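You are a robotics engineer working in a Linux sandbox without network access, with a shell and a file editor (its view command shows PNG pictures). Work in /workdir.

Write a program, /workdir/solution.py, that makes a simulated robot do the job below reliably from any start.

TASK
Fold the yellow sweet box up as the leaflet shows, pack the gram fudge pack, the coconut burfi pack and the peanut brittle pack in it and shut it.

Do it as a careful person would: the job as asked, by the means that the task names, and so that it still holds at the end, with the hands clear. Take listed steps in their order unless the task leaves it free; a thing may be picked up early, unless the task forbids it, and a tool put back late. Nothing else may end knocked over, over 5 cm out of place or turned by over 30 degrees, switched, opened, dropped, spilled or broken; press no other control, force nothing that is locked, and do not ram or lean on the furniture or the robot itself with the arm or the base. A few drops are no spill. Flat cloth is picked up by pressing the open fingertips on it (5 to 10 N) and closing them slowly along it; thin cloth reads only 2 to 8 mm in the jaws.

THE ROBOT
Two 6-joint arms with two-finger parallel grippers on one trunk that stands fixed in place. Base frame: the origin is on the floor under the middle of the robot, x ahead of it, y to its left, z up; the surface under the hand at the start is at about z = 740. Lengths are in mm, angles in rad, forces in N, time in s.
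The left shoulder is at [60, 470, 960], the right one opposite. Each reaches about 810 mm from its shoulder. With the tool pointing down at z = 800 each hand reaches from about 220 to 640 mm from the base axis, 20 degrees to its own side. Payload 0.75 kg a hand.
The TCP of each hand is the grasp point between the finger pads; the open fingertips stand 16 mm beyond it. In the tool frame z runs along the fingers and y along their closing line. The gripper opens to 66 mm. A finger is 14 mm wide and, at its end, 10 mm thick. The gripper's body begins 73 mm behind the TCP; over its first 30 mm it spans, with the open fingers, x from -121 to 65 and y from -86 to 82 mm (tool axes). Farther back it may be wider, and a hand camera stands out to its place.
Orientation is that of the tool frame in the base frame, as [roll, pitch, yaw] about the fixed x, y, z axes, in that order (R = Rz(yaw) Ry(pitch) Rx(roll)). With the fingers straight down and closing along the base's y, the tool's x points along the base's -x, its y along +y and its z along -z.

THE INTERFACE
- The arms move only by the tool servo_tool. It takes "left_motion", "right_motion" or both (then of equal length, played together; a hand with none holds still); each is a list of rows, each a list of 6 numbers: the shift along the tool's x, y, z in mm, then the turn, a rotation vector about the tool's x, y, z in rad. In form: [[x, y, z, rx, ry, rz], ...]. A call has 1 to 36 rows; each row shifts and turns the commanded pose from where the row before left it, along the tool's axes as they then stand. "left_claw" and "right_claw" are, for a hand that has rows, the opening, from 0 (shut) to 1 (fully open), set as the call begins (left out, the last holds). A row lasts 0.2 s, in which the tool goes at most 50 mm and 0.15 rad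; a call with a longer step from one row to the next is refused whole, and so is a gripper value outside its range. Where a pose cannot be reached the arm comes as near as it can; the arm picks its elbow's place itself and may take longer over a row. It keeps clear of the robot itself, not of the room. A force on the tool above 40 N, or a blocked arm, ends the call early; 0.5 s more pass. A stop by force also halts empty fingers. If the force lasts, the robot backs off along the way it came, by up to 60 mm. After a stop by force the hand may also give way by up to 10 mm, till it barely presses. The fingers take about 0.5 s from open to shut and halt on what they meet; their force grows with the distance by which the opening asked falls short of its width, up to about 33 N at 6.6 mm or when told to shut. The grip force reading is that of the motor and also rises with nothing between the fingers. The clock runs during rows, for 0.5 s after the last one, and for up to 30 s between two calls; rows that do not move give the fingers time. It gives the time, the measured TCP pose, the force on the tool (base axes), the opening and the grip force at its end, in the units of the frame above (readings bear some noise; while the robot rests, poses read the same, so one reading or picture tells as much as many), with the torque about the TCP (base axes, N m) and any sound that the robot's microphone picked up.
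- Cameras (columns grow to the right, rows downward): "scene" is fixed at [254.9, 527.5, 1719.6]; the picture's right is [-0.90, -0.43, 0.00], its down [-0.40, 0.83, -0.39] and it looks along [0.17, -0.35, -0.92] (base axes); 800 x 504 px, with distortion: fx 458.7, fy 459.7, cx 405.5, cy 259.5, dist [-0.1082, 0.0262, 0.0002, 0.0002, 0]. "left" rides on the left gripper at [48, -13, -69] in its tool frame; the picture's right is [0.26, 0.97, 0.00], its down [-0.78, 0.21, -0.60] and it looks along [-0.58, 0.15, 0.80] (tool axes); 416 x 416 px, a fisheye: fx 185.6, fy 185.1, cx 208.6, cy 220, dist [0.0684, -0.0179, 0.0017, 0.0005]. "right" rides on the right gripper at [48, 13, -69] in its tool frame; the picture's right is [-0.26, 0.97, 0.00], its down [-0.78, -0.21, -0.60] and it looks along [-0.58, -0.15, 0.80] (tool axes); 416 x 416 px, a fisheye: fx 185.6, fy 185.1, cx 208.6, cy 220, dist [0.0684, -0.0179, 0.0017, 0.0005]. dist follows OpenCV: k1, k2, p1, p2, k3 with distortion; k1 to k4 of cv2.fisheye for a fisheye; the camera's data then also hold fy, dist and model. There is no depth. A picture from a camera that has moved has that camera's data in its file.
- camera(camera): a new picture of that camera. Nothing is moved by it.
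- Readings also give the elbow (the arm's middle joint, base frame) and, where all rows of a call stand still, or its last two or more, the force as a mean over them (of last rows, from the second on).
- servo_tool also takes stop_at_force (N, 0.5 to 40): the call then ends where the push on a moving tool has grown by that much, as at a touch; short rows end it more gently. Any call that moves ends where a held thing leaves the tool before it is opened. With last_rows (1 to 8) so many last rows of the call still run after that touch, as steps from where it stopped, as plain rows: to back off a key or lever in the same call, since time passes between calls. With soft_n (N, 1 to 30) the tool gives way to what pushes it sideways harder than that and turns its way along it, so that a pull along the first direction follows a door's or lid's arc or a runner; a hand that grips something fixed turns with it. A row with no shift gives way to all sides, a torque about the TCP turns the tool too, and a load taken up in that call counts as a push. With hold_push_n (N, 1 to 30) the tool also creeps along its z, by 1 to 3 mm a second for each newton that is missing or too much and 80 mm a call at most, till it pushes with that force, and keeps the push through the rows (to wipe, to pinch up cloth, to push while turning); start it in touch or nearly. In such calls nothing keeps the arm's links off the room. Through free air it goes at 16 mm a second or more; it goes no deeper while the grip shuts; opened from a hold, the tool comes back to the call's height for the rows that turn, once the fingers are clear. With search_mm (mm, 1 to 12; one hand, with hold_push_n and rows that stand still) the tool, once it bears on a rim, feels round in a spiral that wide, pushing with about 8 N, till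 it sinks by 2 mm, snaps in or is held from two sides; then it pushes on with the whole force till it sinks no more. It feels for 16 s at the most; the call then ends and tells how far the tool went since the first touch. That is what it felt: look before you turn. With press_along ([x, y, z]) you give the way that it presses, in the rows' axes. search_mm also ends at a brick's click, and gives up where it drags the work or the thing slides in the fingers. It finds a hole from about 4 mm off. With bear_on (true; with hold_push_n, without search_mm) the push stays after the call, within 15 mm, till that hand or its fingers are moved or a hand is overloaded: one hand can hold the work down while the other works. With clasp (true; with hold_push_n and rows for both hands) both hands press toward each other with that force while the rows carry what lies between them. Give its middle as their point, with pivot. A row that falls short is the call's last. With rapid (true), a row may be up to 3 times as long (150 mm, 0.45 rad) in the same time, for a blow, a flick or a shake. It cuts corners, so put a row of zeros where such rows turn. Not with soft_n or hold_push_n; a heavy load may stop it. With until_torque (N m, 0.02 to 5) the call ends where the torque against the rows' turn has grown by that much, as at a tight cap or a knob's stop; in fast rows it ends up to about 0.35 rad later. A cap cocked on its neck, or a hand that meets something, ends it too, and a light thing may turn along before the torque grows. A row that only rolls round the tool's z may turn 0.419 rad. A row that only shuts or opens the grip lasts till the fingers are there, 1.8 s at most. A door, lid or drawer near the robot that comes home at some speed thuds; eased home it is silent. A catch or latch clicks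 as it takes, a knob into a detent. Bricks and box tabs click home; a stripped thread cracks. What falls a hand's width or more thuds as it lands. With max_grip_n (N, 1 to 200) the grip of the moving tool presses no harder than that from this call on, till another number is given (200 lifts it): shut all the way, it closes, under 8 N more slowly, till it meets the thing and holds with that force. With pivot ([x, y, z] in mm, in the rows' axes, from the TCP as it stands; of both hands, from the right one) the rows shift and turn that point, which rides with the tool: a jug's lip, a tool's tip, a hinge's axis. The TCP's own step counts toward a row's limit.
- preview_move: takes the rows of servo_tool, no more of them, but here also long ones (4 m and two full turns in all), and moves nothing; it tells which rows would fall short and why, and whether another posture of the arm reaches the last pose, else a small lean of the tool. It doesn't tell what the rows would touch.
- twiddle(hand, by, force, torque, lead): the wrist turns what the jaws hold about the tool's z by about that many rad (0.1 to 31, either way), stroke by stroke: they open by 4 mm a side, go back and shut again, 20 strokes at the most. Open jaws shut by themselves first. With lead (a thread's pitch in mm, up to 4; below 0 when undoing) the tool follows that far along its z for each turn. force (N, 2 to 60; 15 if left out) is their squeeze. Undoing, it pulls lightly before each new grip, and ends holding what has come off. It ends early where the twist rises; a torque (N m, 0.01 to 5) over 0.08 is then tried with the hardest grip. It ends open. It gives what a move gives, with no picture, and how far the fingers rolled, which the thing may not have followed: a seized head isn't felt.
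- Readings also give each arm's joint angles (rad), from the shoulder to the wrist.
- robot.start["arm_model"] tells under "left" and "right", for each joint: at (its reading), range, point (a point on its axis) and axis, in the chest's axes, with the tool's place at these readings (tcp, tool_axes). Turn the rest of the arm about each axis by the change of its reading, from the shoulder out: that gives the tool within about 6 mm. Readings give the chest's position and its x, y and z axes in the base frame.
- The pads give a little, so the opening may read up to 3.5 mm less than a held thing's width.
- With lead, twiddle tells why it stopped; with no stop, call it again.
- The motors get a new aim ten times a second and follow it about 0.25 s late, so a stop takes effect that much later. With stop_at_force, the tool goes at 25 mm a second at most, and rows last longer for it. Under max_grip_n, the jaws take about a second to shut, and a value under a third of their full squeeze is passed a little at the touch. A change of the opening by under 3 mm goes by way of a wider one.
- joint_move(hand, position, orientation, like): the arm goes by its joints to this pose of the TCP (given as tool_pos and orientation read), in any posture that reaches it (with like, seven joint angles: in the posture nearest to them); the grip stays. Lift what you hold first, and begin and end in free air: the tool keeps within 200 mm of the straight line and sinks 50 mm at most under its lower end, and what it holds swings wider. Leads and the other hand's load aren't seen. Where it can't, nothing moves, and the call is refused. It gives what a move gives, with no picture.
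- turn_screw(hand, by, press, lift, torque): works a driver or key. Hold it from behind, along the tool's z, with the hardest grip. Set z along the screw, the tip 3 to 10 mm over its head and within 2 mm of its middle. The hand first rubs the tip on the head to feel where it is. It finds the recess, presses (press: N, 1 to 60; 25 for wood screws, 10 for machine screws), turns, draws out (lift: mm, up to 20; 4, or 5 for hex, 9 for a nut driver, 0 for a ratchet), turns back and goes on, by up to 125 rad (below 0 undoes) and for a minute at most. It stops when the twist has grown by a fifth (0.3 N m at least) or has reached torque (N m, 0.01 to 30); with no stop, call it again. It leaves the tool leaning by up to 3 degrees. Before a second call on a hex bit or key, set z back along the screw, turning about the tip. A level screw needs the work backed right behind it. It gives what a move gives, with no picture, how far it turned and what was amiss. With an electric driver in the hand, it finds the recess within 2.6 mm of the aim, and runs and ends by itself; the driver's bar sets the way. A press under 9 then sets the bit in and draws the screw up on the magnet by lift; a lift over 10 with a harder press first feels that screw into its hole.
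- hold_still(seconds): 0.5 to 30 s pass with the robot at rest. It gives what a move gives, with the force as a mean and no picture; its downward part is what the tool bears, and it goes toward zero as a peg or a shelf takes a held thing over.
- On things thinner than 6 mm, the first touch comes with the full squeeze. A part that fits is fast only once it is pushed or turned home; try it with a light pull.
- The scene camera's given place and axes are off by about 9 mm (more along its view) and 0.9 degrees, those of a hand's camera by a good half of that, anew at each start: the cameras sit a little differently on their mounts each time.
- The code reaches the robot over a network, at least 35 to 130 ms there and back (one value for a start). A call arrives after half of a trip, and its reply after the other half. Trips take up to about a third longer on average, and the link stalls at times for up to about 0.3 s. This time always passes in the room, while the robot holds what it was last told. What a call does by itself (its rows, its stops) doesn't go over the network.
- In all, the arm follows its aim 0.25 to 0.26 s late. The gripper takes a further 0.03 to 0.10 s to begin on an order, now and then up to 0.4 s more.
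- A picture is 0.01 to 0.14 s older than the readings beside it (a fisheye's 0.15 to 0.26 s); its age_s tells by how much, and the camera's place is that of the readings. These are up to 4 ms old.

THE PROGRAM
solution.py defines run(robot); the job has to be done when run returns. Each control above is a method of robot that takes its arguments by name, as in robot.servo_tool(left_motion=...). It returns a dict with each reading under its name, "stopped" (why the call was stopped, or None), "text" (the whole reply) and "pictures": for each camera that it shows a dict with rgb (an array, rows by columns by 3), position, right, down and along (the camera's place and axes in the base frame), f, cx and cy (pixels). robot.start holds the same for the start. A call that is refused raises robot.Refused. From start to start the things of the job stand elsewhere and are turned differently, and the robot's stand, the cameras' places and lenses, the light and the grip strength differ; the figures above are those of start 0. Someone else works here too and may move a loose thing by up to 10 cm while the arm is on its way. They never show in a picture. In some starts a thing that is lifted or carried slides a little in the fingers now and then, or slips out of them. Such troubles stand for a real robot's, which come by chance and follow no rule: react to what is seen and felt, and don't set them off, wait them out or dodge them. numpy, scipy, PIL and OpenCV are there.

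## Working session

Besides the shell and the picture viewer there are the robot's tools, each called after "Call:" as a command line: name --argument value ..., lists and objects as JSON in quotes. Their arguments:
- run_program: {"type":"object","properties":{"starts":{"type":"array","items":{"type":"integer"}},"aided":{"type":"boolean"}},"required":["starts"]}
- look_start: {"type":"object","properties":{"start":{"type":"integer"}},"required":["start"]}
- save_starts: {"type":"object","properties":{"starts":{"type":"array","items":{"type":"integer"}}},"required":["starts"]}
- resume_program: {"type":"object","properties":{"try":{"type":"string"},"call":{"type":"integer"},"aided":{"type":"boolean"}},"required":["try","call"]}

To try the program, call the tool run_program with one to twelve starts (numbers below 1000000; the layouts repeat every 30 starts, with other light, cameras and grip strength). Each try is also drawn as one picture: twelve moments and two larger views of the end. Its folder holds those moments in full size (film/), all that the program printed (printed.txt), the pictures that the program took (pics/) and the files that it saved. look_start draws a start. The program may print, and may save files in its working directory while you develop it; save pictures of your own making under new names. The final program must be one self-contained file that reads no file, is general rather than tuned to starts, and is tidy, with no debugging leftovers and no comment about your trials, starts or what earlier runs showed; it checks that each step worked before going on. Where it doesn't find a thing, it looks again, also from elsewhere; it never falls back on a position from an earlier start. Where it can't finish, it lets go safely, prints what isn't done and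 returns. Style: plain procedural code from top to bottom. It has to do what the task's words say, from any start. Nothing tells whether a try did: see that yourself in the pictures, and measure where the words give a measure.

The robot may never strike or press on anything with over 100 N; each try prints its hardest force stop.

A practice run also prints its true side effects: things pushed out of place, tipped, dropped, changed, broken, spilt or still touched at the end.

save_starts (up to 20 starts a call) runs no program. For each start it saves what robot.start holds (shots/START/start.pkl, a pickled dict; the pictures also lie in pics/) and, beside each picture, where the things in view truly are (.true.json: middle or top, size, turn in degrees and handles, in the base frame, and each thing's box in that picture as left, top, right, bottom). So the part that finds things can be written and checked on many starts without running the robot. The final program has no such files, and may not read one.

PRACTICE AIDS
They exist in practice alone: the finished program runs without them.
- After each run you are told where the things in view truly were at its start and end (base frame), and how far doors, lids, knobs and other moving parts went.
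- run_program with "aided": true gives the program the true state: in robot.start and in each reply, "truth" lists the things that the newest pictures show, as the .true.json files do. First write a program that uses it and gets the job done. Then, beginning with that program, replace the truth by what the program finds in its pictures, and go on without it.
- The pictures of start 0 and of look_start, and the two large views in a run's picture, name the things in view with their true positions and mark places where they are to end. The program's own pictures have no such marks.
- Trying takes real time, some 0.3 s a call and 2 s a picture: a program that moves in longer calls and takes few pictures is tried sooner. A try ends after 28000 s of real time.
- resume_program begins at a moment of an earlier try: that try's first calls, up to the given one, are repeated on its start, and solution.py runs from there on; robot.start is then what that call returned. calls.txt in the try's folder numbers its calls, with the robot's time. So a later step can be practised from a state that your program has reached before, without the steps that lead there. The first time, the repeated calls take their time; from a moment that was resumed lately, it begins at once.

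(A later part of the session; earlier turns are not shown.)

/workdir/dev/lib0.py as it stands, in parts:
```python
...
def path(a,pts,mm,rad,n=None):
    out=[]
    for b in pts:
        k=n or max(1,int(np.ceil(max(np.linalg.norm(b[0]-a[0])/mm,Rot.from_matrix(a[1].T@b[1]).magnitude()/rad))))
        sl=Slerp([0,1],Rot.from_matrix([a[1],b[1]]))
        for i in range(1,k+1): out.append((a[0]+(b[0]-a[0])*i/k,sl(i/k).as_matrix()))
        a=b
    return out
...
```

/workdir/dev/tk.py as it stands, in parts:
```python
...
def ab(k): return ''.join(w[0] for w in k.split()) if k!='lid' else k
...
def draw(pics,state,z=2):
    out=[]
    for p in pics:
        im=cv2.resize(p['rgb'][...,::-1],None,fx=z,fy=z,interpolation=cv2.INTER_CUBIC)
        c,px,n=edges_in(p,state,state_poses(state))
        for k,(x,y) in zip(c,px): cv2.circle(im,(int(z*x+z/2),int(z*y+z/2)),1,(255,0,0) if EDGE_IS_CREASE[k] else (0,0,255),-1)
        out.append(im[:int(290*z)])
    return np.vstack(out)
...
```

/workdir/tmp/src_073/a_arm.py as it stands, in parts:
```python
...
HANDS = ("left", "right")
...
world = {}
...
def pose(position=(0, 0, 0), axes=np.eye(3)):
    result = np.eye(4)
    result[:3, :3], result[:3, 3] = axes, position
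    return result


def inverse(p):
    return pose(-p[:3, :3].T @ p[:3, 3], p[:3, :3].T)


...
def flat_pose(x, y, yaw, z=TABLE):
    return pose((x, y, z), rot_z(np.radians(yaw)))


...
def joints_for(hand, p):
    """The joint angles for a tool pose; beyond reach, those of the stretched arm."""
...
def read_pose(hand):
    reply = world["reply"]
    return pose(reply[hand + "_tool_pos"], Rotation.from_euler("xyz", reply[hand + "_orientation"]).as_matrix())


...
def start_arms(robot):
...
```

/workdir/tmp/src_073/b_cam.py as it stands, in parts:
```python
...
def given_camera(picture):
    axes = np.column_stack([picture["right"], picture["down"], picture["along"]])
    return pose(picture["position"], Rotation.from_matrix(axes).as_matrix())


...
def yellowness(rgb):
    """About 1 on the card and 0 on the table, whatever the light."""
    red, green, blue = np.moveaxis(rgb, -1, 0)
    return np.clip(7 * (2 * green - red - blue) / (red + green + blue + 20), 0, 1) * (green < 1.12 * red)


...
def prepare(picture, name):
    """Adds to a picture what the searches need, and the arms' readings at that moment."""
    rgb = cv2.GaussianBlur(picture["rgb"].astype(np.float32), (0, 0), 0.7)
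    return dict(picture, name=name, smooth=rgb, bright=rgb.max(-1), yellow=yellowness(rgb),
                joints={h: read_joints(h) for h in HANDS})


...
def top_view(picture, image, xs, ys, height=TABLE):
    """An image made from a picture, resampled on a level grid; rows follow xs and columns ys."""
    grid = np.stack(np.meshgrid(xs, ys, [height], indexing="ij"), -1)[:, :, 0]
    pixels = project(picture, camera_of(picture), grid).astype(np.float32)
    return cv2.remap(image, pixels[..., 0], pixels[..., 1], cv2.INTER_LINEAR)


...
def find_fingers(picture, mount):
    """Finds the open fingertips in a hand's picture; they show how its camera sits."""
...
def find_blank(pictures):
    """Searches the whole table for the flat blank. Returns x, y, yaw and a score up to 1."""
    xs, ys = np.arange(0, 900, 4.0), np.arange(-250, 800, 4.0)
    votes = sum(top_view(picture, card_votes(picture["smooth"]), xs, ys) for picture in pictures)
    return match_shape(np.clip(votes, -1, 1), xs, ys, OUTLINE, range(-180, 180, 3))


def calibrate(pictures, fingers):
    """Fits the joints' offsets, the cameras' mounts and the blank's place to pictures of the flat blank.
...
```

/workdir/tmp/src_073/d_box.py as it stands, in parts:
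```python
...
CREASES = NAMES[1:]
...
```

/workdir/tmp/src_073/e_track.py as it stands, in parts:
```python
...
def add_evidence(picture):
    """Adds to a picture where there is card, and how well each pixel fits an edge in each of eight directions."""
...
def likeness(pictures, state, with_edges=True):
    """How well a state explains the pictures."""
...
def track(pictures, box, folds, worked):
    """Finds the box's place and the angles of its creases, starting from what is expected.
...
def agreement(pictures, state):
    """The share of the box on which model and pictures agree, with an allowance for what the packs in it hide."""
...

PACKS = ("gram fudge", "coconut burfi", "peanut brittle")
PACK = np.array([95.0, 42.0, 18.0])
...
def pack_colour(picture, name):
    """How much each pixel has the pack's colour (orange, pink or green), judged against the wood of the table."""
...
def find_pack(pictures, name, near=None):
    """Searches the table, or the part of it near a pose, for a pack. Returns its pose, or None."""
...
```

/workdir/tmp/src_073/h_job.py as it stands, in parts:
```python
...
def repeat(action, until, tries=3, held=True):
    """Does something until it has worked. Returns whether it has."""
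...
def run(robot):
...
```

View /workdir/tmp/v115.png

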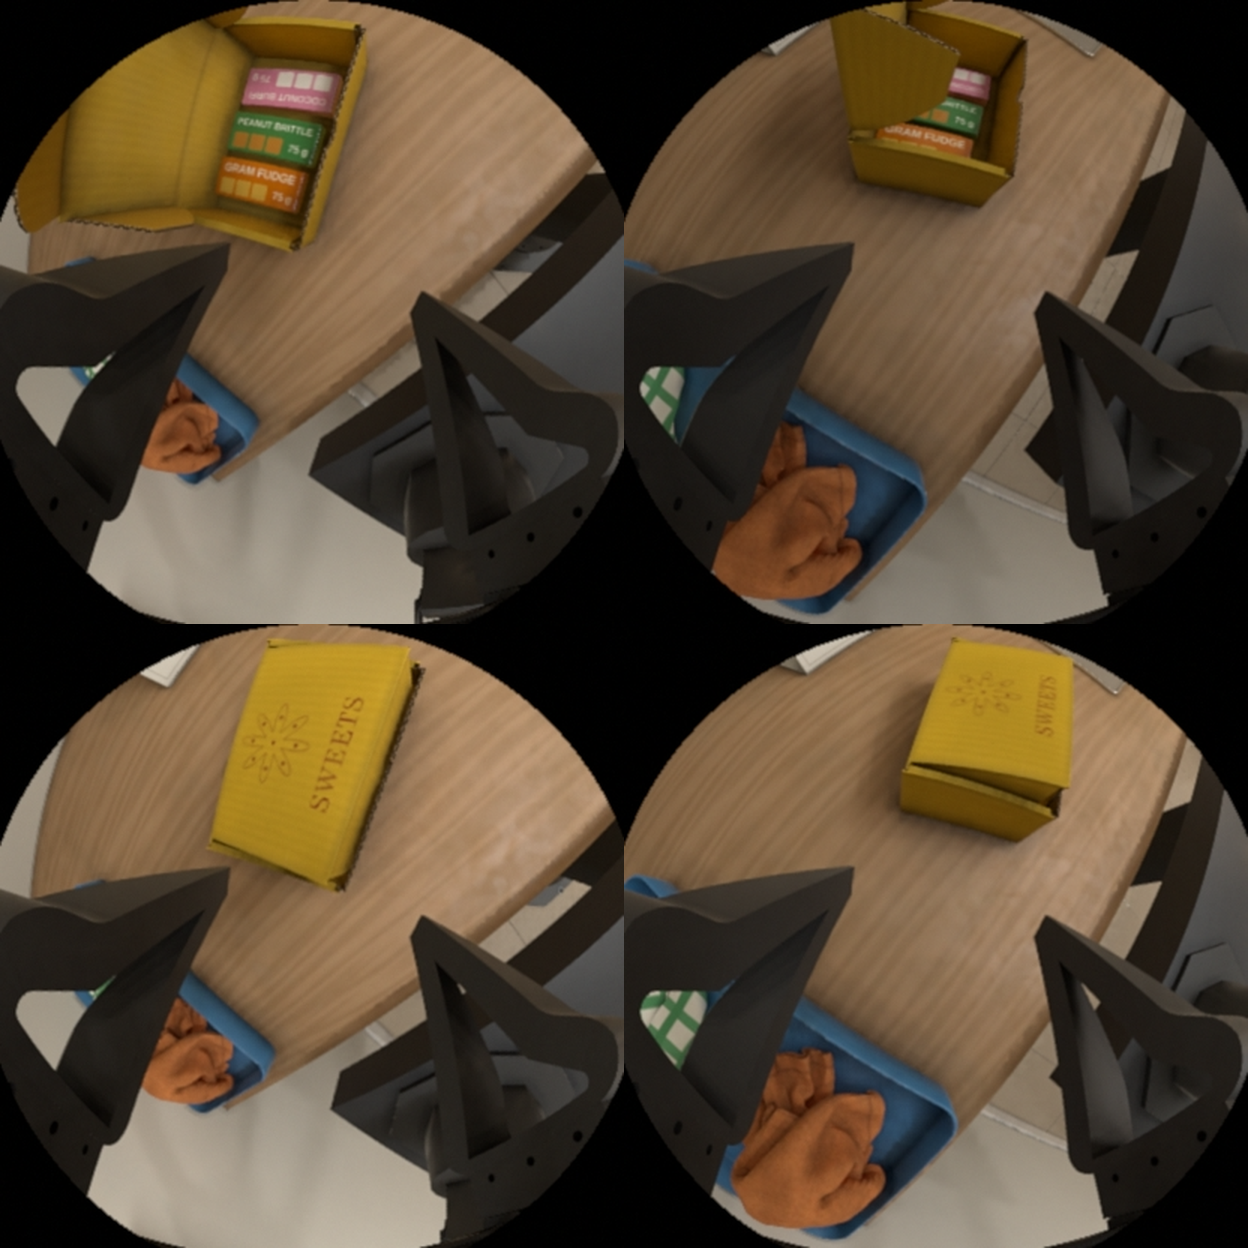

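```bash
cd /workdir && cat src/c_survey.py; ls runs/073_start115/pics | grep png | sort -n | head -30 | tr '\n' ' '; ls shots | tr '\n' ' '; cat dev/tk.py; nproc
```

```text
# ---------------------------------------------------------------- looking round

PARK = {"left": (250, 640, 980), "right": (330, -200, 980)}


def downward(hand, position, tilt=0.0):
    """The tool pose at a position with the fingers down, tilted away from the shoulder."""
    heading = heading_from(hand, position)
    return pose(position, tool_axes(leaning(heading, tilt), leaning(heading + 90, 90)))


def heading_from(hand, point):
    return np.degrees(np.arctan2(*(np.asarray(point)[:2] - world["shoulder"][hand][:2])[::-1]))


def distance_from(hand, point):
    return np.linalg.norm(np.asarray(point)[:2] - world["shoulder"][hand][:2])


def park(hand):
    for _ in range(3):
        if swing(hand, downward(hand, PARK[hand]), grip=OPENING):
            return


def survey_poses(hand, count):
    """Poses that differ widely in every joint and from which the hand's camera sees the blank."""
    middle = apply(flat_pose(*world["place"]), (0, 40, 0))
    low, high = {"left": ((290, -150, 110), (500, 170, 190)), "right": ((280, -330, 120), (450, -60, 190))}[hand]
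    random, options = np.random.default_rng(0), []
    while len(options) < 150:
        position = random.uniform(low, high) + [0, middle[1], TABLE]
        along = leaning(random.uniform(0, 360), random.uniform(0, 40 if hand == "left" else 50))
        p = pose(position, tool_axes(along, leaning(random.uniform(0, 360), 90)))
        q = joints_for(hand, p)
        tool, _, wrist = arm_points(hand, q)
        camera = p @ world["mount"][hand]
        if (np.allclose(tool, p, atol=0.01) and np.all(q > JOINT_LOW + 0.1) and np.all(q < JOINT_HIGH - 0.1)
                and q[4] > 0.3 and abs(q[3]) < 1.1 and abs(q[5]) < 1.9 and 230 < wrist[0] < 580
                and apply(p, (-121, 0, -100))[0] < 570 and unit(middle - camera[:3, 3]) @ camera[:3, 2] > 0.85):
            options.append(q)
    options, chosen = np.array(options), [world["aim"][hand]]
    spread = options.std(0)
    for _ in range(count):
        distances = np.linalg.norm((options[:, None] - np.array(chosen)) / spread, axis=2).min(1)
        chosen.append(options[distances.argmax()])
    return [forward(hand, q) for q in sorted(chosen[1:], key=lambda q: q[5])]


def search_blank(pictures):
    """Finds the flat blank; where these pictures do not show it, looks from above with the left hand."""
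    for position in (None, (380, 330, 1080), (430, 200, 1080)):
        if position:
            swing("left", downward("left", position))
            pictures = [look("left"), look("scene")]
        *place, score = find_blank(pictures)
        if score > 0.6:
            return np.array(place)
    raise Trouble("the flat box was not found")


def table_edge(pictures):
    """The x at which the wooden table begins, or 0 if it reaches up to the robot."""
    xs = np.arange(222, 380, 2.0)
    rgb = np.hstack([top_view(picture, picture["smooth"], xs, np.arange(-100, 560, 6.0)) for picture in pictures])
    red, blue = rgb[..., 0], rgb[..., 2]
    brown = np.ma.masked_where((red < 60) | (yellowness(rgb) > 0.3), np.log((red + 10) / (blue + 10)))
    step = np.ma.median(brown[5:] - brown[:-5], axis=1).filled(0)
    return xs[step.argmax() + 4] if step.max() > 0.04 else 0.0


def leaflet_foot(pictures):
    """The x at which the white leaflet stands on the table, behind the blank."""
    xs, feet = np.arange(560, 840, 1.0), []
    for picture in pictures:
        blue = np.log(top_view(picture, picture["smooth"], xs, np.arange(20, 380, 4.0))[..., 2] + 10)
        step = np.median(blue[8:] - blue[:-8], axis=1)
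        first = np.argmax(step > 0.5 * step.max())
        if step.max() > 0.35:
            feet.append(xs[first + step[first:first + 12].argmax() + 4])
    return np.median(feet) if feet else np.inf


def leaflet_gap(points):
    """How far these points stay in front of the leaflet, which leans back."""
    return np.min(world["leaflet"] + 0.55 * (points[:, 2] - TABLE) - points[:, 0])


def basket_edge(pictures):
    """The y at which the blue basket begins, on the left of the blank."""
    ys, edges = np.arange(500, 900, 2.0), []
    for picture in pictures:
        red, _, blue = np.moveaxis(top_view(picture, picture["smooth"], np.arange(330, 520, 4.0), ys), -1, 0)
        on_basket = ys[np.mean(blue > 1.5 * red + 8, axis=0) > 0.5]
        if len(on_basket) > 7:
            edges.append(on_basket[0])
    return np.percentile(edges, 20) if edges else np.inf


def survey():
    """Finds the blank, looks at it from many sides and so learns where hands and cameras truly are."""
    start = {name: prepare(picture, name) for name, picture in world["robot"].start["pictures"].items()}
    world["given"] = {h: inverse(read_pose(h)) @ given_camera(start[h]) for h in HANDS}
    world["given"]["scene"] = given_camera(start["scene"])
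    world["mount"], fingers = dict(world["given"]), []
    for hand in HANDS:
        shift, edges = find_fingers(start[hand], world["given"][hand])
        world["mount"][hand] = pose(shift) @ world["given"][hand]
        fingers.append((start[hand], edges))
    for _ in range(3):
        swing("left", downward("left", (370, 380, 1070)))
        pictures = [look("left")]
        for hand in HANDS:
            park(hand)
        pictures.append(look("scene"))
        world["place"] = search_blank(pictures)
        for hand, count in (("left", 8), ("right", 6)):
            for p in survey_poses(hand, count):
                swing(hand, p)
                pictures.append(look(hand))
            park(hand)
        if card_has_moved(pictures[1], look("scene")):
            continue
        fits = calibrate(pictures, fingers)
        if all(fits.count(hand) >= 4 for hand in HANDS):
            world["aim"] = {hand: true_joints(hand) for hand in HANDS}
            world.update(box=flat_pose(*world["place"]), fold=dict(FLAT), locked=set(CREASES),
                         edge=table_edge(pictures), leaflet=leaflet_foot(pictures), basket=basket_edge(pictures))
            return
    raise Trouble("the cameras could not be matched with the flat box")


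def card_has_moved(before, after):
    """Whether the card has moved between two pictures of the scene camera."""
    xs, ys = np.arange(100, 800, 3.0), np.arange(-100, 700, 3.0)
    votes = [top_view(p, card_votes(p["smooth"]), xs, ys) for p in (before, after)]
    return np.sum(cv2.erode(np.uint8(votes[0] * votes[1] < -0.9), np.ones((2, 2)))) > 60
000_left.png 000_right.png 000_scene.png 003_left.png 007_scene.png 011_left.png 014_left.png 018_left.png 022_left.png 026_left.png 029_left.png 033_left.png 036_left.png 042_right.png 046_right.png 049_right.png 053_right.png 057_right.png 060_right.png 063_scene.png 064_scene.png 067_right.png 070_right.png 077_left.png 081_left.png 109_left.png 113_left.png 126_left.png 130_left.png 151_left.png 0 1 10 11 12 13 14 15 16 17 18 19 2 20 21 22 23 24 25 26 27 28 29 3 4 5 6 7 8 9 """tracker evaluation: tk.py glob [draw]"""
import sys,time
exec(open('/workdir/dev/off.py').read())
def ab(k): return ''.join(w[0] for w in k.split()) if k!='lid' else k
def loadobs(f):
    o=pickle.load(open(f,'rb')); world.update(o['cal']); pics=[]
    for p in o['pics']:
        if p['name']=='scene': continue
        rgb=cv2.GaussianBlur(p['rgb'].astype(np.float32),(0,0),0.7)
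        pics.append(add_evidence(dict(p,smooth=rgb,bright=rgb.max(-1),yellow=yellowness(rgb))))
    return o,pics
def draw(pics,state,z=2):
    out=[]
    for p in pics:
        im=cv2.resize(p['rgb'][...,::-1],None,fx=z,fy=z,interpolation=cv2.INTER_CUBIC)
        c,px,n=edges_in(p,state,state_poses(state))
        for k,(x,y) in zip(c,px): cv2.circle(im,(int(z*x+z/2),int(z*y+z/2)),1,(255,0,0) if EDGE_IS_CREASE[k] else (0,0,255),-1)
        out.append(im[:int(290*z)])
    return np.vstack(out)
if __name__=='__main__':
    ims=[]
    for f in sorted(sum((glob.glob(g) for g in sys.argv[1].split(',')),[])):
        t=time.time(); o,pics=loadobs(f); box,fold=o['before']
        if box is None: box=o['box']
        fold=fold or {k:0.0 for k in PANELS}
        worked={k.replace('_',' '):v for k,v in o.get('expected',{}).items()}
        for k in CREASES:
            if o['fresh'][k] and abs(o['fold'][k]-fold[k])>15 and k not in worked: worked[k]=o['fold'][k]+8
        world['locked']=[s+' '+n for s in ('left','right') for n in ('outer','top','inner','front ear','back ear') if fold[s+' outer']>85 and s+' outer' not in worked]
        s=track(pics,box,fold,worked); T=o['box']
        print(f[5:8],f[-6:-4],'%.0fs'%(time.time()-t),'d %.1f %.1f %.1f'%(s[0]-T[0,3],s[1]-T[1,3],wrap(s[2]-yaw_of(T))),' '.join('%s=%.0f/%.0f%s'%(ab(k),v,o['fold'][k],'' if o['fresh'][k] else '?') for k,v in zip(CREASES,s[3:]) if abs(v-o['fold'][k])>3),flush=True)
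        if len(sys.argv)>2: ims.append(draw(pics,s,1.5))
    if ims: cv2.imwrite('/workdir/tmp/a.png',np.hstack(ims))
2
```

Call:
save_starts --starts '[65,115,60,63,70,77,78,81,82,84,87,101]'

```text
shots/65: start.pkl, pics/000_scene.true.json, pics/000_right.true.json, pics/000_left.true.json
shots/115: start.pkl, pics/000_scene.true.json, pics/000_right.true.json, pics/000_left.true.json
shots/60: start.pkl, pics/000_scene.true.json, pics/000_right.true.json, pics/000_left.true.json
shots/63: start.pkl, pics/000_scene.true.json, pics/000_right.true.json, pics/000_left.true.json
shots/70: start.pkl, pics/000_scene.true.json, pics/000_right.true.json, pics/000_left.true.json
shots/77: start.pkl, pics/000_scene.true.json, pics/000_right.true.json, pics/000_left.true.json
shots/78: start.pkl, pics/000_scene.true.json, pics/000_right.true.json, pics/000_left.true.json
shots/81: start.pkl, pics/000_scene.true.json, pics/000_right.true.json, pics/000_left.true.json
shots/82: start.pkl, pics/000_scene.true.json, pics/000_right.true.json, pics/000_left.true.json
shots/84: start.pkl, pics/000_scene.true.json, pics/000_right.true.json, pics/000_left.true.json
shots/87: start.pkl, pics/000_scene.true.json, pics/000_right.true.json, pics/000_left.true.json
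shots/101: start.pkl, pics/000_scene.true.json, pics/000_right.true.json, pics/000_left.true.json
```

```bash
cd /workdir && cat > dev/re.py <<'EOF'
"""rebuild a harness-free run's calibration from its pictures"""
import json, os, types
from PIL import Image
exec(open('/workdir/dev/off.py').read())
def pics_of(run):
    fs=sorted(glob.glob('/workdir/runs/%s/pics/*.png'%run),key=lambda f:int(os.path.basename(f).split('_')[0]))
    return fs
def load(f):
    name=f.split('_')[-1][:-4]; p=json.load(open(f[:-4]+'.json')); p['rgb']=np.array(Image.open(f).convert('RGB'))
    for k in ('position','right','down','along'): p[k]=np.array(p[k])
    rgb=cv2.GaussianBlur(p['rgb'].astype(np.float32),(0,0),0.7)
    p.update(name=name,smooth=rgb,bright=rgb.max(-1),yellow=yellowness(rgb),joints={},file=f)
    if name!='scene': p['joints'][name]=joints_for(name,given_camera(p)@inverse(world['given'][name]))
    return p
def recal(run):
    cache='/workdir/runs/%s/cal.pkl'%run
    if os.path.exists(cache): world.update(pickle.load(open(cache,'rb'))); return
    st=pickle.load(open('/workdir/shots/%s/start.pkl'%run.split('start')[1],'rb'))
    start_arms(types.SimpleNamespace(start=st))
    start={n:prepare(p,n) for n,p in st['pictures'].items()}
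    world['given']={h:inverse(read_pose(h))@given_camera(start[h]) for h in HANDS}
    world['given']['scene']=given_camera(start['scene'])
    world['mount'],fingers=dict(world['given']),[]
    for hand in HANDS:
        shift,edges=find_fingers(start[hand],world['given'][hand])
        world['mount'][hand]=pose(shift)@world['given'][hand]; fingers.append((start[hand],edges))
    pictures=[load(f) for f in pics_of(run)[3:19]]
    world['place']=np.array(find_blank(pictures[:2])[:3])
    fits=calibrate(pictures,fingers)
    print(run,fits.count('left'),fits.count('right'),world['place'])
    pickle.dump({k:world[k] for k in ('shoulder','given','mount','offset','place')},open(cache,'wb'))
if __name__=='__main__':
    import sys
    from multiprocessing import Pool
    Pool(2).map(recal,[os.path.basename(d) for d in glob.glob('/workdir/runs/%s_start*'%sys.argv[1])])
EOF
mv dev/re.py dev/recal.py; time python3 dev/recal.py 073
```

```text
real	1m34.787s
user	2m55.400s
sys	0m8.838s
```

```bash
cd /workdir && ls runs/073_*/cal.pkl; ls -d runs/073*; cat > dev/d65.py <<'EOF'
exec(open('/workdir/dev/recal.py').read().split("if __name__")[0])
recal('073_start65'); print(world['offset'],world['place'])
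for a,b in ((784,787),(808,811)):
    pics=[load('/workdir/runs/073_start65/pics/%d_left.png'%n) for n in (a,b)]
    near=flat_pose(323,61,123)
    print(find_pack(pics,'gram fudge',near))
    cols=[pack_colour(p,'gram fudge') for p in pics]
    cv2.imwrite('/workdir/tmp/a.png',np.vstack([np.hstack([p['rgb'][...,::-1] for p in pics]),np.hstack([np.uint8(255*c)[...,None].repeat(3,2) for c in cols])]))
    for p in pics:
        table = top_view(p, p["smooth"], np.arange(280, 620, 8.0), np.arange(-220, 560, 8.0))
        wood = table[(table[..., 0] > 80) & (yellowness(table) < 0.3) & (table[..., 0] > 1.25 * table[..., 2])]
        print(len(wood),np.median(wood,0))
p=pics[1]
for x,y in ((220,160),(200,60),(240,110),(195,155),(150,100),(280,100),(220,30)): print(x,y,p['smooth'][y,x],p['yellow'][y,x])
EOF
python3 dev/d65.py
```

```text
runs/073_start101/cal.pkl
runs/073_start115/cal.pkl
runs/073_start60/cal.pkl
runs/073_start63/cal.pkl
runs/073_start65/cal.pkl
runs/073_start70/cal.pkl
runs/073_start77/cal.pkl
runs/073_start78/cal.pkl
runs/073_start81/cal.pkl
runs/073_start82/cal.pkl
runs/073_start84/cal.pkl
runs/073_start87/cal.pkl
runs/073_start101
runs/073_start115
runs/073_start60
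runs/073_start63
runs/073_start65
runs/073_start70
runs/073_start77
runs/073_start78
runs/073_start81
runs/073_start82
runs/073_start84
runs/073_start87
{'left': array([ 0.03, -0.  ,  0.  , -0.09,  0.01, -0.01]), 'right': array([ 0.02, -0.  ,  0.01, -0.07, -0.01,  0.01])} [295.15 353.84 -86.43]
None
1760 [164.43 120.79  88.1 ]
1658 [158.92 116.44  84.68]
None
1738 [141.39 103.36  74.9 ]
1647 [156.88 115.07  83.83]
220 160 [235.72 210.12 144.39] 0.4602715
200 60 [199.2  156.49 125.16] 0.0
240 110 [231.9  204.36 135.32] 0.49115175
195 155 [245.94 209.39 180.83] 0.0
150 100 [210.82 169.26 136.21] 0.0
280 100 [169.18 124.07  90.79] 0.0
220 30 [211.91 170.82 133.6 ] 0.0
```

View /workdir/tmp/a.png

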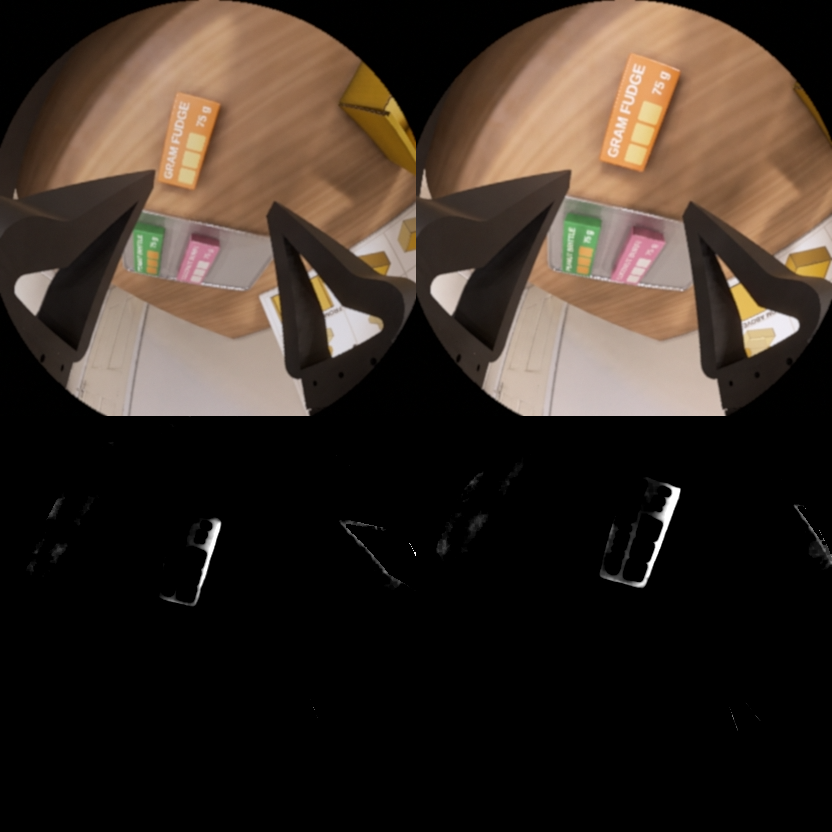

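```bash
cd /workdir && cat > dev/d115.py <<'EOF'
import sys
exec(open('/workdir/dev/recal.py').read().split("if __name__")[0])
exec(open('/workdir/dev/tk.py').read().split("if __name__")[0].split("off.py').read())")[1])
from multiprocessing import Pool
def last_two(run):
    recal(run)
    fs=pics_of(run)[-4:]
    P=[add_evidence(load(f)) for f in fs]
    fold={n:90.0 for n in CREASES}
    for s in ('left','right'): fold[s+' top']=94; fold[s+' inner']=86
    fold.update(front=86,lid=3,tuck=46,back=88)
    world['locked']={n for n in CREASES if n not in ('back','lid','tuck','left wing','right wing')}
    world['packs']={n:None for n in PACKS}
    s0=track(P[:2],flat_pose(400,340,-65),fold,{'tuck':46,'lid':3})
    fold.update({n:a for n,a in zip(CREASES,s0[3:]) if n not in world['locked']})
    s1=track(P[2:],flat_pose(*s0[:3]),fold,{'tuck':90,'lid':90})
    f=lambda s,p:'%s '%s[:3]+' '.join('%s=%.0f'%(ab(n),a) for n,a in zip(CREASES,s[3:]) if n not in world['locked'] or n=='front')+' A %.2f'%agreement(p,s)
    print(run,f(s0,P[:2]),'|',f(s1,P[2:]),flush=True)
    pickle.dump((s0,s1,fold,world['locked']),open('/workdir/runs/%s/last.pkl'%run,'wb'))
    cv2.imwrite('/workdir/tmp/last_%s.png'%run,draw(P[2:],s1,2))
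if __name__=='__main__':
    Pool(2).map(last_two,['073_start%d'%n for n in (115,60,63,70,77,78,81,82,84,87,101)])
EOF
time python3 dev/d115.py
```

```text
073_start115 [436.45 361.38 -65.72] f=87 b=85 lid=9 t=43 lw=91 rw=94 A 0.93 | [435.06 362.22 -65.82] f=88 b=93 lid=89 t=93 lw=91 rw=94 A 1.05
073_start63 [420.21 358.48 -65.8 ] f=88 b=90 lid=5 t=47 lw=94 rw=93 A 0.92 | [415.36 359.27 -66.76] f=89 b=92 lid=90 t=93 lw=94 rw=93 A 1.07
073_start60 [433.06 355.56 -65.28] f=87 b=90 lid=7 t=42 lw=94 rw=91 A 0.93 | [427.67 355.64 -67.01] f=87 b=92 lid=89 t=93 lw=94 rw=91 A 1.08
073_start70 [432.19 361.05 -65.08] f=87 b=88 lid=6 t=43 lw=92 rw=91 A 0.92 | [432.96 363.72 -66.33] f=88 b=93 lid=89 t=94 lw=92 rw=91 A 1.07
073_start77 [430.52 363.61 -64.39] f=87 b=88 lid=8 t=42 lw=94 rw=88 A 0.97 | [428.28 365.   -65.22] f=85 b=93 lid=87 t=96 lw=94 rw=88 A 1.09
073_start81 [431.63 356.72 -64.67] f=87 b=90 lid=5 t=42 lw=94 rw=90 A 0.94 | [429.44 358.09 -65.29] f=86 b=92 lid=89 t=94 lw=94 rw=90 A 1.09
073_start78 [441.05 361.79 -63.59] f=87 b=90 lid=6 t=41 lw=95 rw=90 A 0.94 | [434.96 361.85 -64.02] f=89 b=92 lid=89 t=93 lw=96 rw=90 A 1.08
073_start82 [426.75 353.52 -62.02] f=87 b=89 lid=5 t=46 lw=94 rw=80 A 0.93 | [429.06 356.92 -62.57] f=87 b=94 lid=87 t=95 lw=94 rw=80 A 1.07
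073_start84 [430.64 358.07 -64.79] f=86 b=89 lid=7 t=43 lw=92 rw=87 A 0.95 | [427.75 359.49 -65.22] f=86 b=91 lid=89 t=93 lw=92 rw=87 A 1.08
073_start101 [438.18 360.   -63.28] f=88 b=90 lid=4 t=46 lw=91 rw=94 A 0.92 | [440.23 363.88 -63.76] f=86 b=95 lid=87 t=96 lw=91 rw=94 A 1.08
073_start87 [425.18 355.71 -65.37] f=88 b=89 lid=3 t=44 lw=93 rw=90 A 0.94 | [421.45 358.01 -66.7 ] f=86 b=93 lid=89 t=94 lw=93 rw=90 A 1.08
real	1m21.051s
user	2m27.248s
sys	0m1.246s
```

View /workdir/tmp/last_073_start115.png

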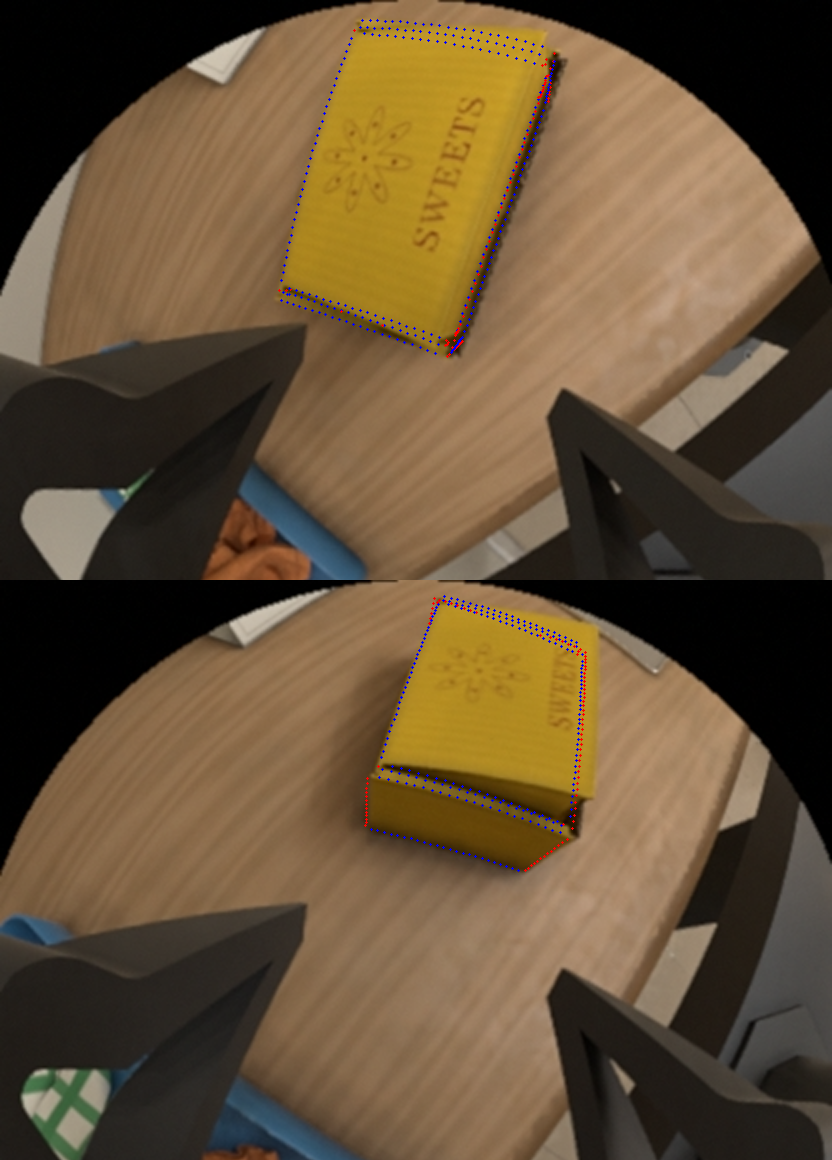

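```bash
cd /workdir && cat > dev/d115b.py <<'EOF'
import sys
exec(open('/workdir/dev/d115.py').read().split("if __name__")[0].split("def last_two")[0])
I={n:3+i for i,n in enumerate(CREASES)}
for run in ('073_start115','073_start63','073_start77'):
    recal(run); s0,s1,fold,world['locked']=pickle.load(open('/workdir/runs/%s/last.pkl'%run,'rb'))
    P=[add_evidence(load(f)) for f in pics_of(run)[-2:]]
    for d in (0,3,6,9,12,15,18,21,24):
        out=[]
        for k in (0,0.6):
            s=s1.copy(); s[I['lid']]-=d; s[I['tuck']]+=k*d
            out+=[likeness(P,s,False),likeness(P,s)]
        print(run,d,np.round(out))
EOF
python3 dev/d115b.py
```

```text
Traceback (most recent call last):
  File "/workdir/dev/d115b.py", line 2, in <module>
    exec(open('/workdir/dev/d115.py').read().split("if __name__")[0].split("def last_two")[0])
    ~~~~^^^^^^^^^^^^^^^^^^^^^^^^^^^^^^^^^^^^^^^^^^^^^^^^^^^^^^^^^^^^^^^^^^^^^^^^^^^^^^^^^^^^^^
  File "<string>", line 2
    exec(open('/workdir/dev/recal.py').read().split("
                                                    ^
SyntaxError: unterminated string literal (detected at line 2)
```

```bash
cd /workdir && python3 - <<'EOF'
a=open('dev/recal.py').read().split("if __name__")[0]
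b=open('dev/tk.py').read().split("if __name__")[0].split("off.py').read())")[1]
open('dev/rl.py','w').write(a+b+"\nI={n:3+i for i,n in enumerate(CREASES)}\nimport sys\nfrom multiprocessing import Pool\n")
s=open('dev/d115b.py').read().split('\n'); s[1]="exec(open('/workdir/dev/rl.py').read())"; open('dev/d115b.py','w').write('\n'.join(s))
s=open('dev/d115.py').read().split('\n'); s[1]="exec(open('/workdir/dev/rl.py').read())"; s[2]=''; open('dev/d115.py','w').write('\n'.join(s))
EOF
python3 dev/d115b.py; for r in runs/07[0-2]_start* runs/06[6-9]_start*; do grep -h -E "shut_lid" $r/log.txt 2>/dev/null | tail -1 | cut -c1-200; done | tail -50
```

```text
073_start115 0 [1752. 1918. 1752. 1918.]
073_start115 3 [1754. 1933. 1754. 1932.]
073_start115 6 [1764. 1944. 1765. 1949.]
073_start115 9 [1769. 1938. 1781. 1965.]
073_start115 12 [1773. 1936. 1797. 1989.]
073_start115 15 [1783. 1948. 1821. 2042.]
073_start115 18 [1764. 1925. 1814. 2032.]
073_start115 21 [1739. 1868. 1796. 1989.]
073_start115 24 [1714. 1822. 1780. 1952.]
073_start63 0 [1544. 1827. 1544. 1827.]
073_start63 3 [1545. 1808. 1545. 1809.]
073_start63 6 [1543. 1791. 1543. 1788.]
073_start63 9 [1519. 1722. 1529. 1741.]
073_start63 12 [1492. 1652. 1514. 1696.]
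073_start63 15 [1472. 1606. 1505. 1671.]
073_start63 18 [1446. 1549. 1488. 1651.]
073_start63 21 [1417. 1508. 1468. 1623.]
073_start63 24 [1388. 1472. 1449. 1601.]
073_start77 0 [1626. 1851. 1626. 1851.]
073_start77 3 [1626. 1827. 1626. 1834.]
073_start77 6 [1625. 1791. 1625. 1807.]
073_start77 9 [1619. 1761. 1620. 1777.]
073_start77 12 [1610. 1737. 1614. 1760.]
073_start77 15 [1593. 1703. 1602. 1736.]
073_start77 18 [1572. 1671. 1586. 1710.]
073_start77 21 [1543. 1631. 1563. 1668.]
073_start77 24 [1520. 1588. 1543. 1633.]
45 c1169 t2178 shut_lid (434 364 -63) f=90 b=92 lid=89 t=96 lw=93 rw=97 A 0.97 ERR 1 3 -1 t=96/88
42 c1073 t2025 shut_lid (390 348 -69) f=89 b=92 lid=89 t=94 lw=95 rw=90 A 0.99 ERR 1 3 1 t=94/88
36 c939 t1785 shut_lid (431 368 -64) f=90 b=91 lid=90 t=97 lw=93 rw=94 A 0.96 ERR -0 3 -0 t=97/89
37 c961 t1871 shut_lid (417 356 -69) f=87 b=94 lid=88 t=96 lw=95 rw=94 A 0.96 ERR 3 2 -0 t=96/88 li=91/84 rt=84/94
35 c902 t1801 shut_lid (430 358 -68) f=88 b=93 lid=89 t=94 lw=91 rw=93 A 0.97 ERR 4 3 -0 t=94/88 lt=89/95 li=90/84
40 c1002 t1968 shut_lid (422 350 -65) f=87 b=91 lid=89 t=93 lw=97 rw=85 A 0.98 ERR 1 -0 -0 lt=89/95 li=91/84
39 c964 t1868 shut_lid (413 445 -59) f=88 b=91 lid=89 t=92 lw=94 rw=84 A 0.99 ERR 2 3 0 lt=88/95 li=90/84 rt=105/92
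37 c955 t1807 shut_lid (427 370 -67) f=85 b=94 lid=88 t=95 lw=93 rw=95 A 0.97 ERR 5 3 -0 t=95/88 lt=90/95 li=90/84
37 c961 t1807 shut_lid (403 347 -67) f=88 b=92 lid=89 t=93 lw=90 rw=87 A 0.98 ERR 3 1 0 lt=89/95 li=92/85
37 c929 t1755 shut_lid (427 360 -67) f=88 b=93 lid=89 t=94 lw=92 rw=87 A 0.98 ERR 2 2 -1 lt=89/95 li=92/85 rt=87/94
42 c1043 t1979 shut_lid (429 361 -63) f=88 b=93 lid=89 t=94 lw=93 rw=100 A 0.97 ERR 1 2 -0 t=94/88 lt=88/95 li=91/84
41 c1052 t1927 shut_lid (430 362 -65) f=88 b=92 lid=90 t=93 lw=93 rw=91 A 0.97 ERR 0 3 0 rt=88/94
37 c916 t1803 shut_lid (430 359 -64) f=89 b=92 lid=89 t=92 lw=92 rw=87 A 0.97 ERR 2 -1 -0 lt=90/95 li=90/84 rt=83/92
41 c1056 t1982 shut_lid (419 361 -67) f=87 b=92 lid=89 t=93 lw=95 rw=91 A 0.98 ERR 1 4 0
39 c985 t1845 shut_lid (438 364 -65) f=86 b=94 lid=88 t=95 lw=90 rw=90 A 0.97 ERR 4 4 -0 t=95/88
38 c940 t1910 shut_lid (402 346 -66) f=82 b=95 lid=85 t=94 lw=91 rw=89 A 0.97 ERR 5 4 -0 lid=85/91 li=91/84
37 c935 t1772 shut_lid (433 353 -65) f=89 b=92 lid=90 t=93 lw=97 rw=86 A 0.98 ERR 0 2 -0 lt=87/95 li=93/84
40 c1036 t1979 shut_lid (420 356 -64) f=95 b=86 lid=97 t=79 lw=94 rw=93 A 0.93 ERR 4 2 -0 f=95/85 li=92/85 rt=36/93
37 c940 t1821 shut_lid (140 319 -72) f=88 b=89 lid=13 t=28 lw=93 rw=86 A 0.68,0.77,0.71,0.70,0.60,0.61 ERR -117 -129 180 lid=13/-27 t=28/122 lt=89/95 li=90/84 TILT 21
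38 c965 t1920 shut_lid (405 349 -67) f=87 b=94 lid=87 t=91 lw=92 rw=88 A 0.96 ERR 3 3 0
37 c927 t1792 shut_lid (433 355 -65) f=87 b=91 lid=89 t=92 lw=95 rw=87 A 0.98 ERR 2 2 1
40 c1019 t2001 shut_lid (406 339 -65) b=94 lid=88 t=94 lw=92 rw=95 A 1.08 ERR 3 4 -1 t=94/88
39 c983 t1940 shut_lid (432 360 -66) b=93 lid=88 t=95 lw=92 rw=93 A 1.08 ERR 2 5 -0 t=95/88
37 c956 t1992 shut_lid (435 358 -66) b=93 lid=86 t=96 lw=90 rw=92 A 1.07 ERR 3 2 -0 t=96/88
37 c935 t1895 shut_lid (423 357 -67) b=92 lid=89 t=93 lw=92 rw=96 A 1.09 ERR 0 2 -0
38 c947 t1913 shut_lid (430 364 -66) b=92 lid=89 t=93 lw=95 rw=90 A 1.08 ERR 2 2 -1
36 c913 t1829 shut_lid (432 353 -68) b=93 lid=89 t=94 lw=90 rw=95 A 1.08 ERR 4 2 0
36 c930 t1873 shut_lid (425 358 -67) b=92 lid=89 t=94 lw=93 rw=93 A 1.09 ERR 1 2 1
40 c1041 t2108 shut_lid (425 367 -65) b=93 lid=89 t=93 lw=89 rw=93 A 1.08 ERR 1 5 1
38 c974 t1902 shut_lid (428 350 -70) b=93 lid=89 t=94 lw=94 rw=96 A 1.08 ERR 2 2 0
42 c1058 t2044 shut_lid (421 356 -68) b=93 lid=89 t=93 lw=94 rw=91 A 1.08 ERR 2 3 -1
37 c900 t1928 shut_lid (394 349 -67) b=91 lid=91 t=91 lw=93 rw=87 A 1.08 ERR -0 3 -0
36 c928 t1842 shut_lid (430 354 -65) b=94 lid=87 t=96 lw=94 rw=92 A 1.07 ERR 4 3 -0 t=96/88
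42 c1034 t1912 shut_lid (417 353 -69) f=94 b=88 lid=93 t=95 lw=94 rw=92 A 0.95 ERR -0 2 -1 f=94/85 t=95/85
43 c1079 t2001 shut_lid (431 358 -68) f=86 b=93 lid=88 t=94 lw=93 rw=88 A 0.98 ERR 3 3 -1 t=94/88 lt=88/95 li=91/84
37 c913 t1739 shut_lid (407 342 -65) f=88 b=93 lid=88 t=94 lw=93 rw=91 A 0.97 ERR 2 1 -0 lt=90/95 li=90/84
```

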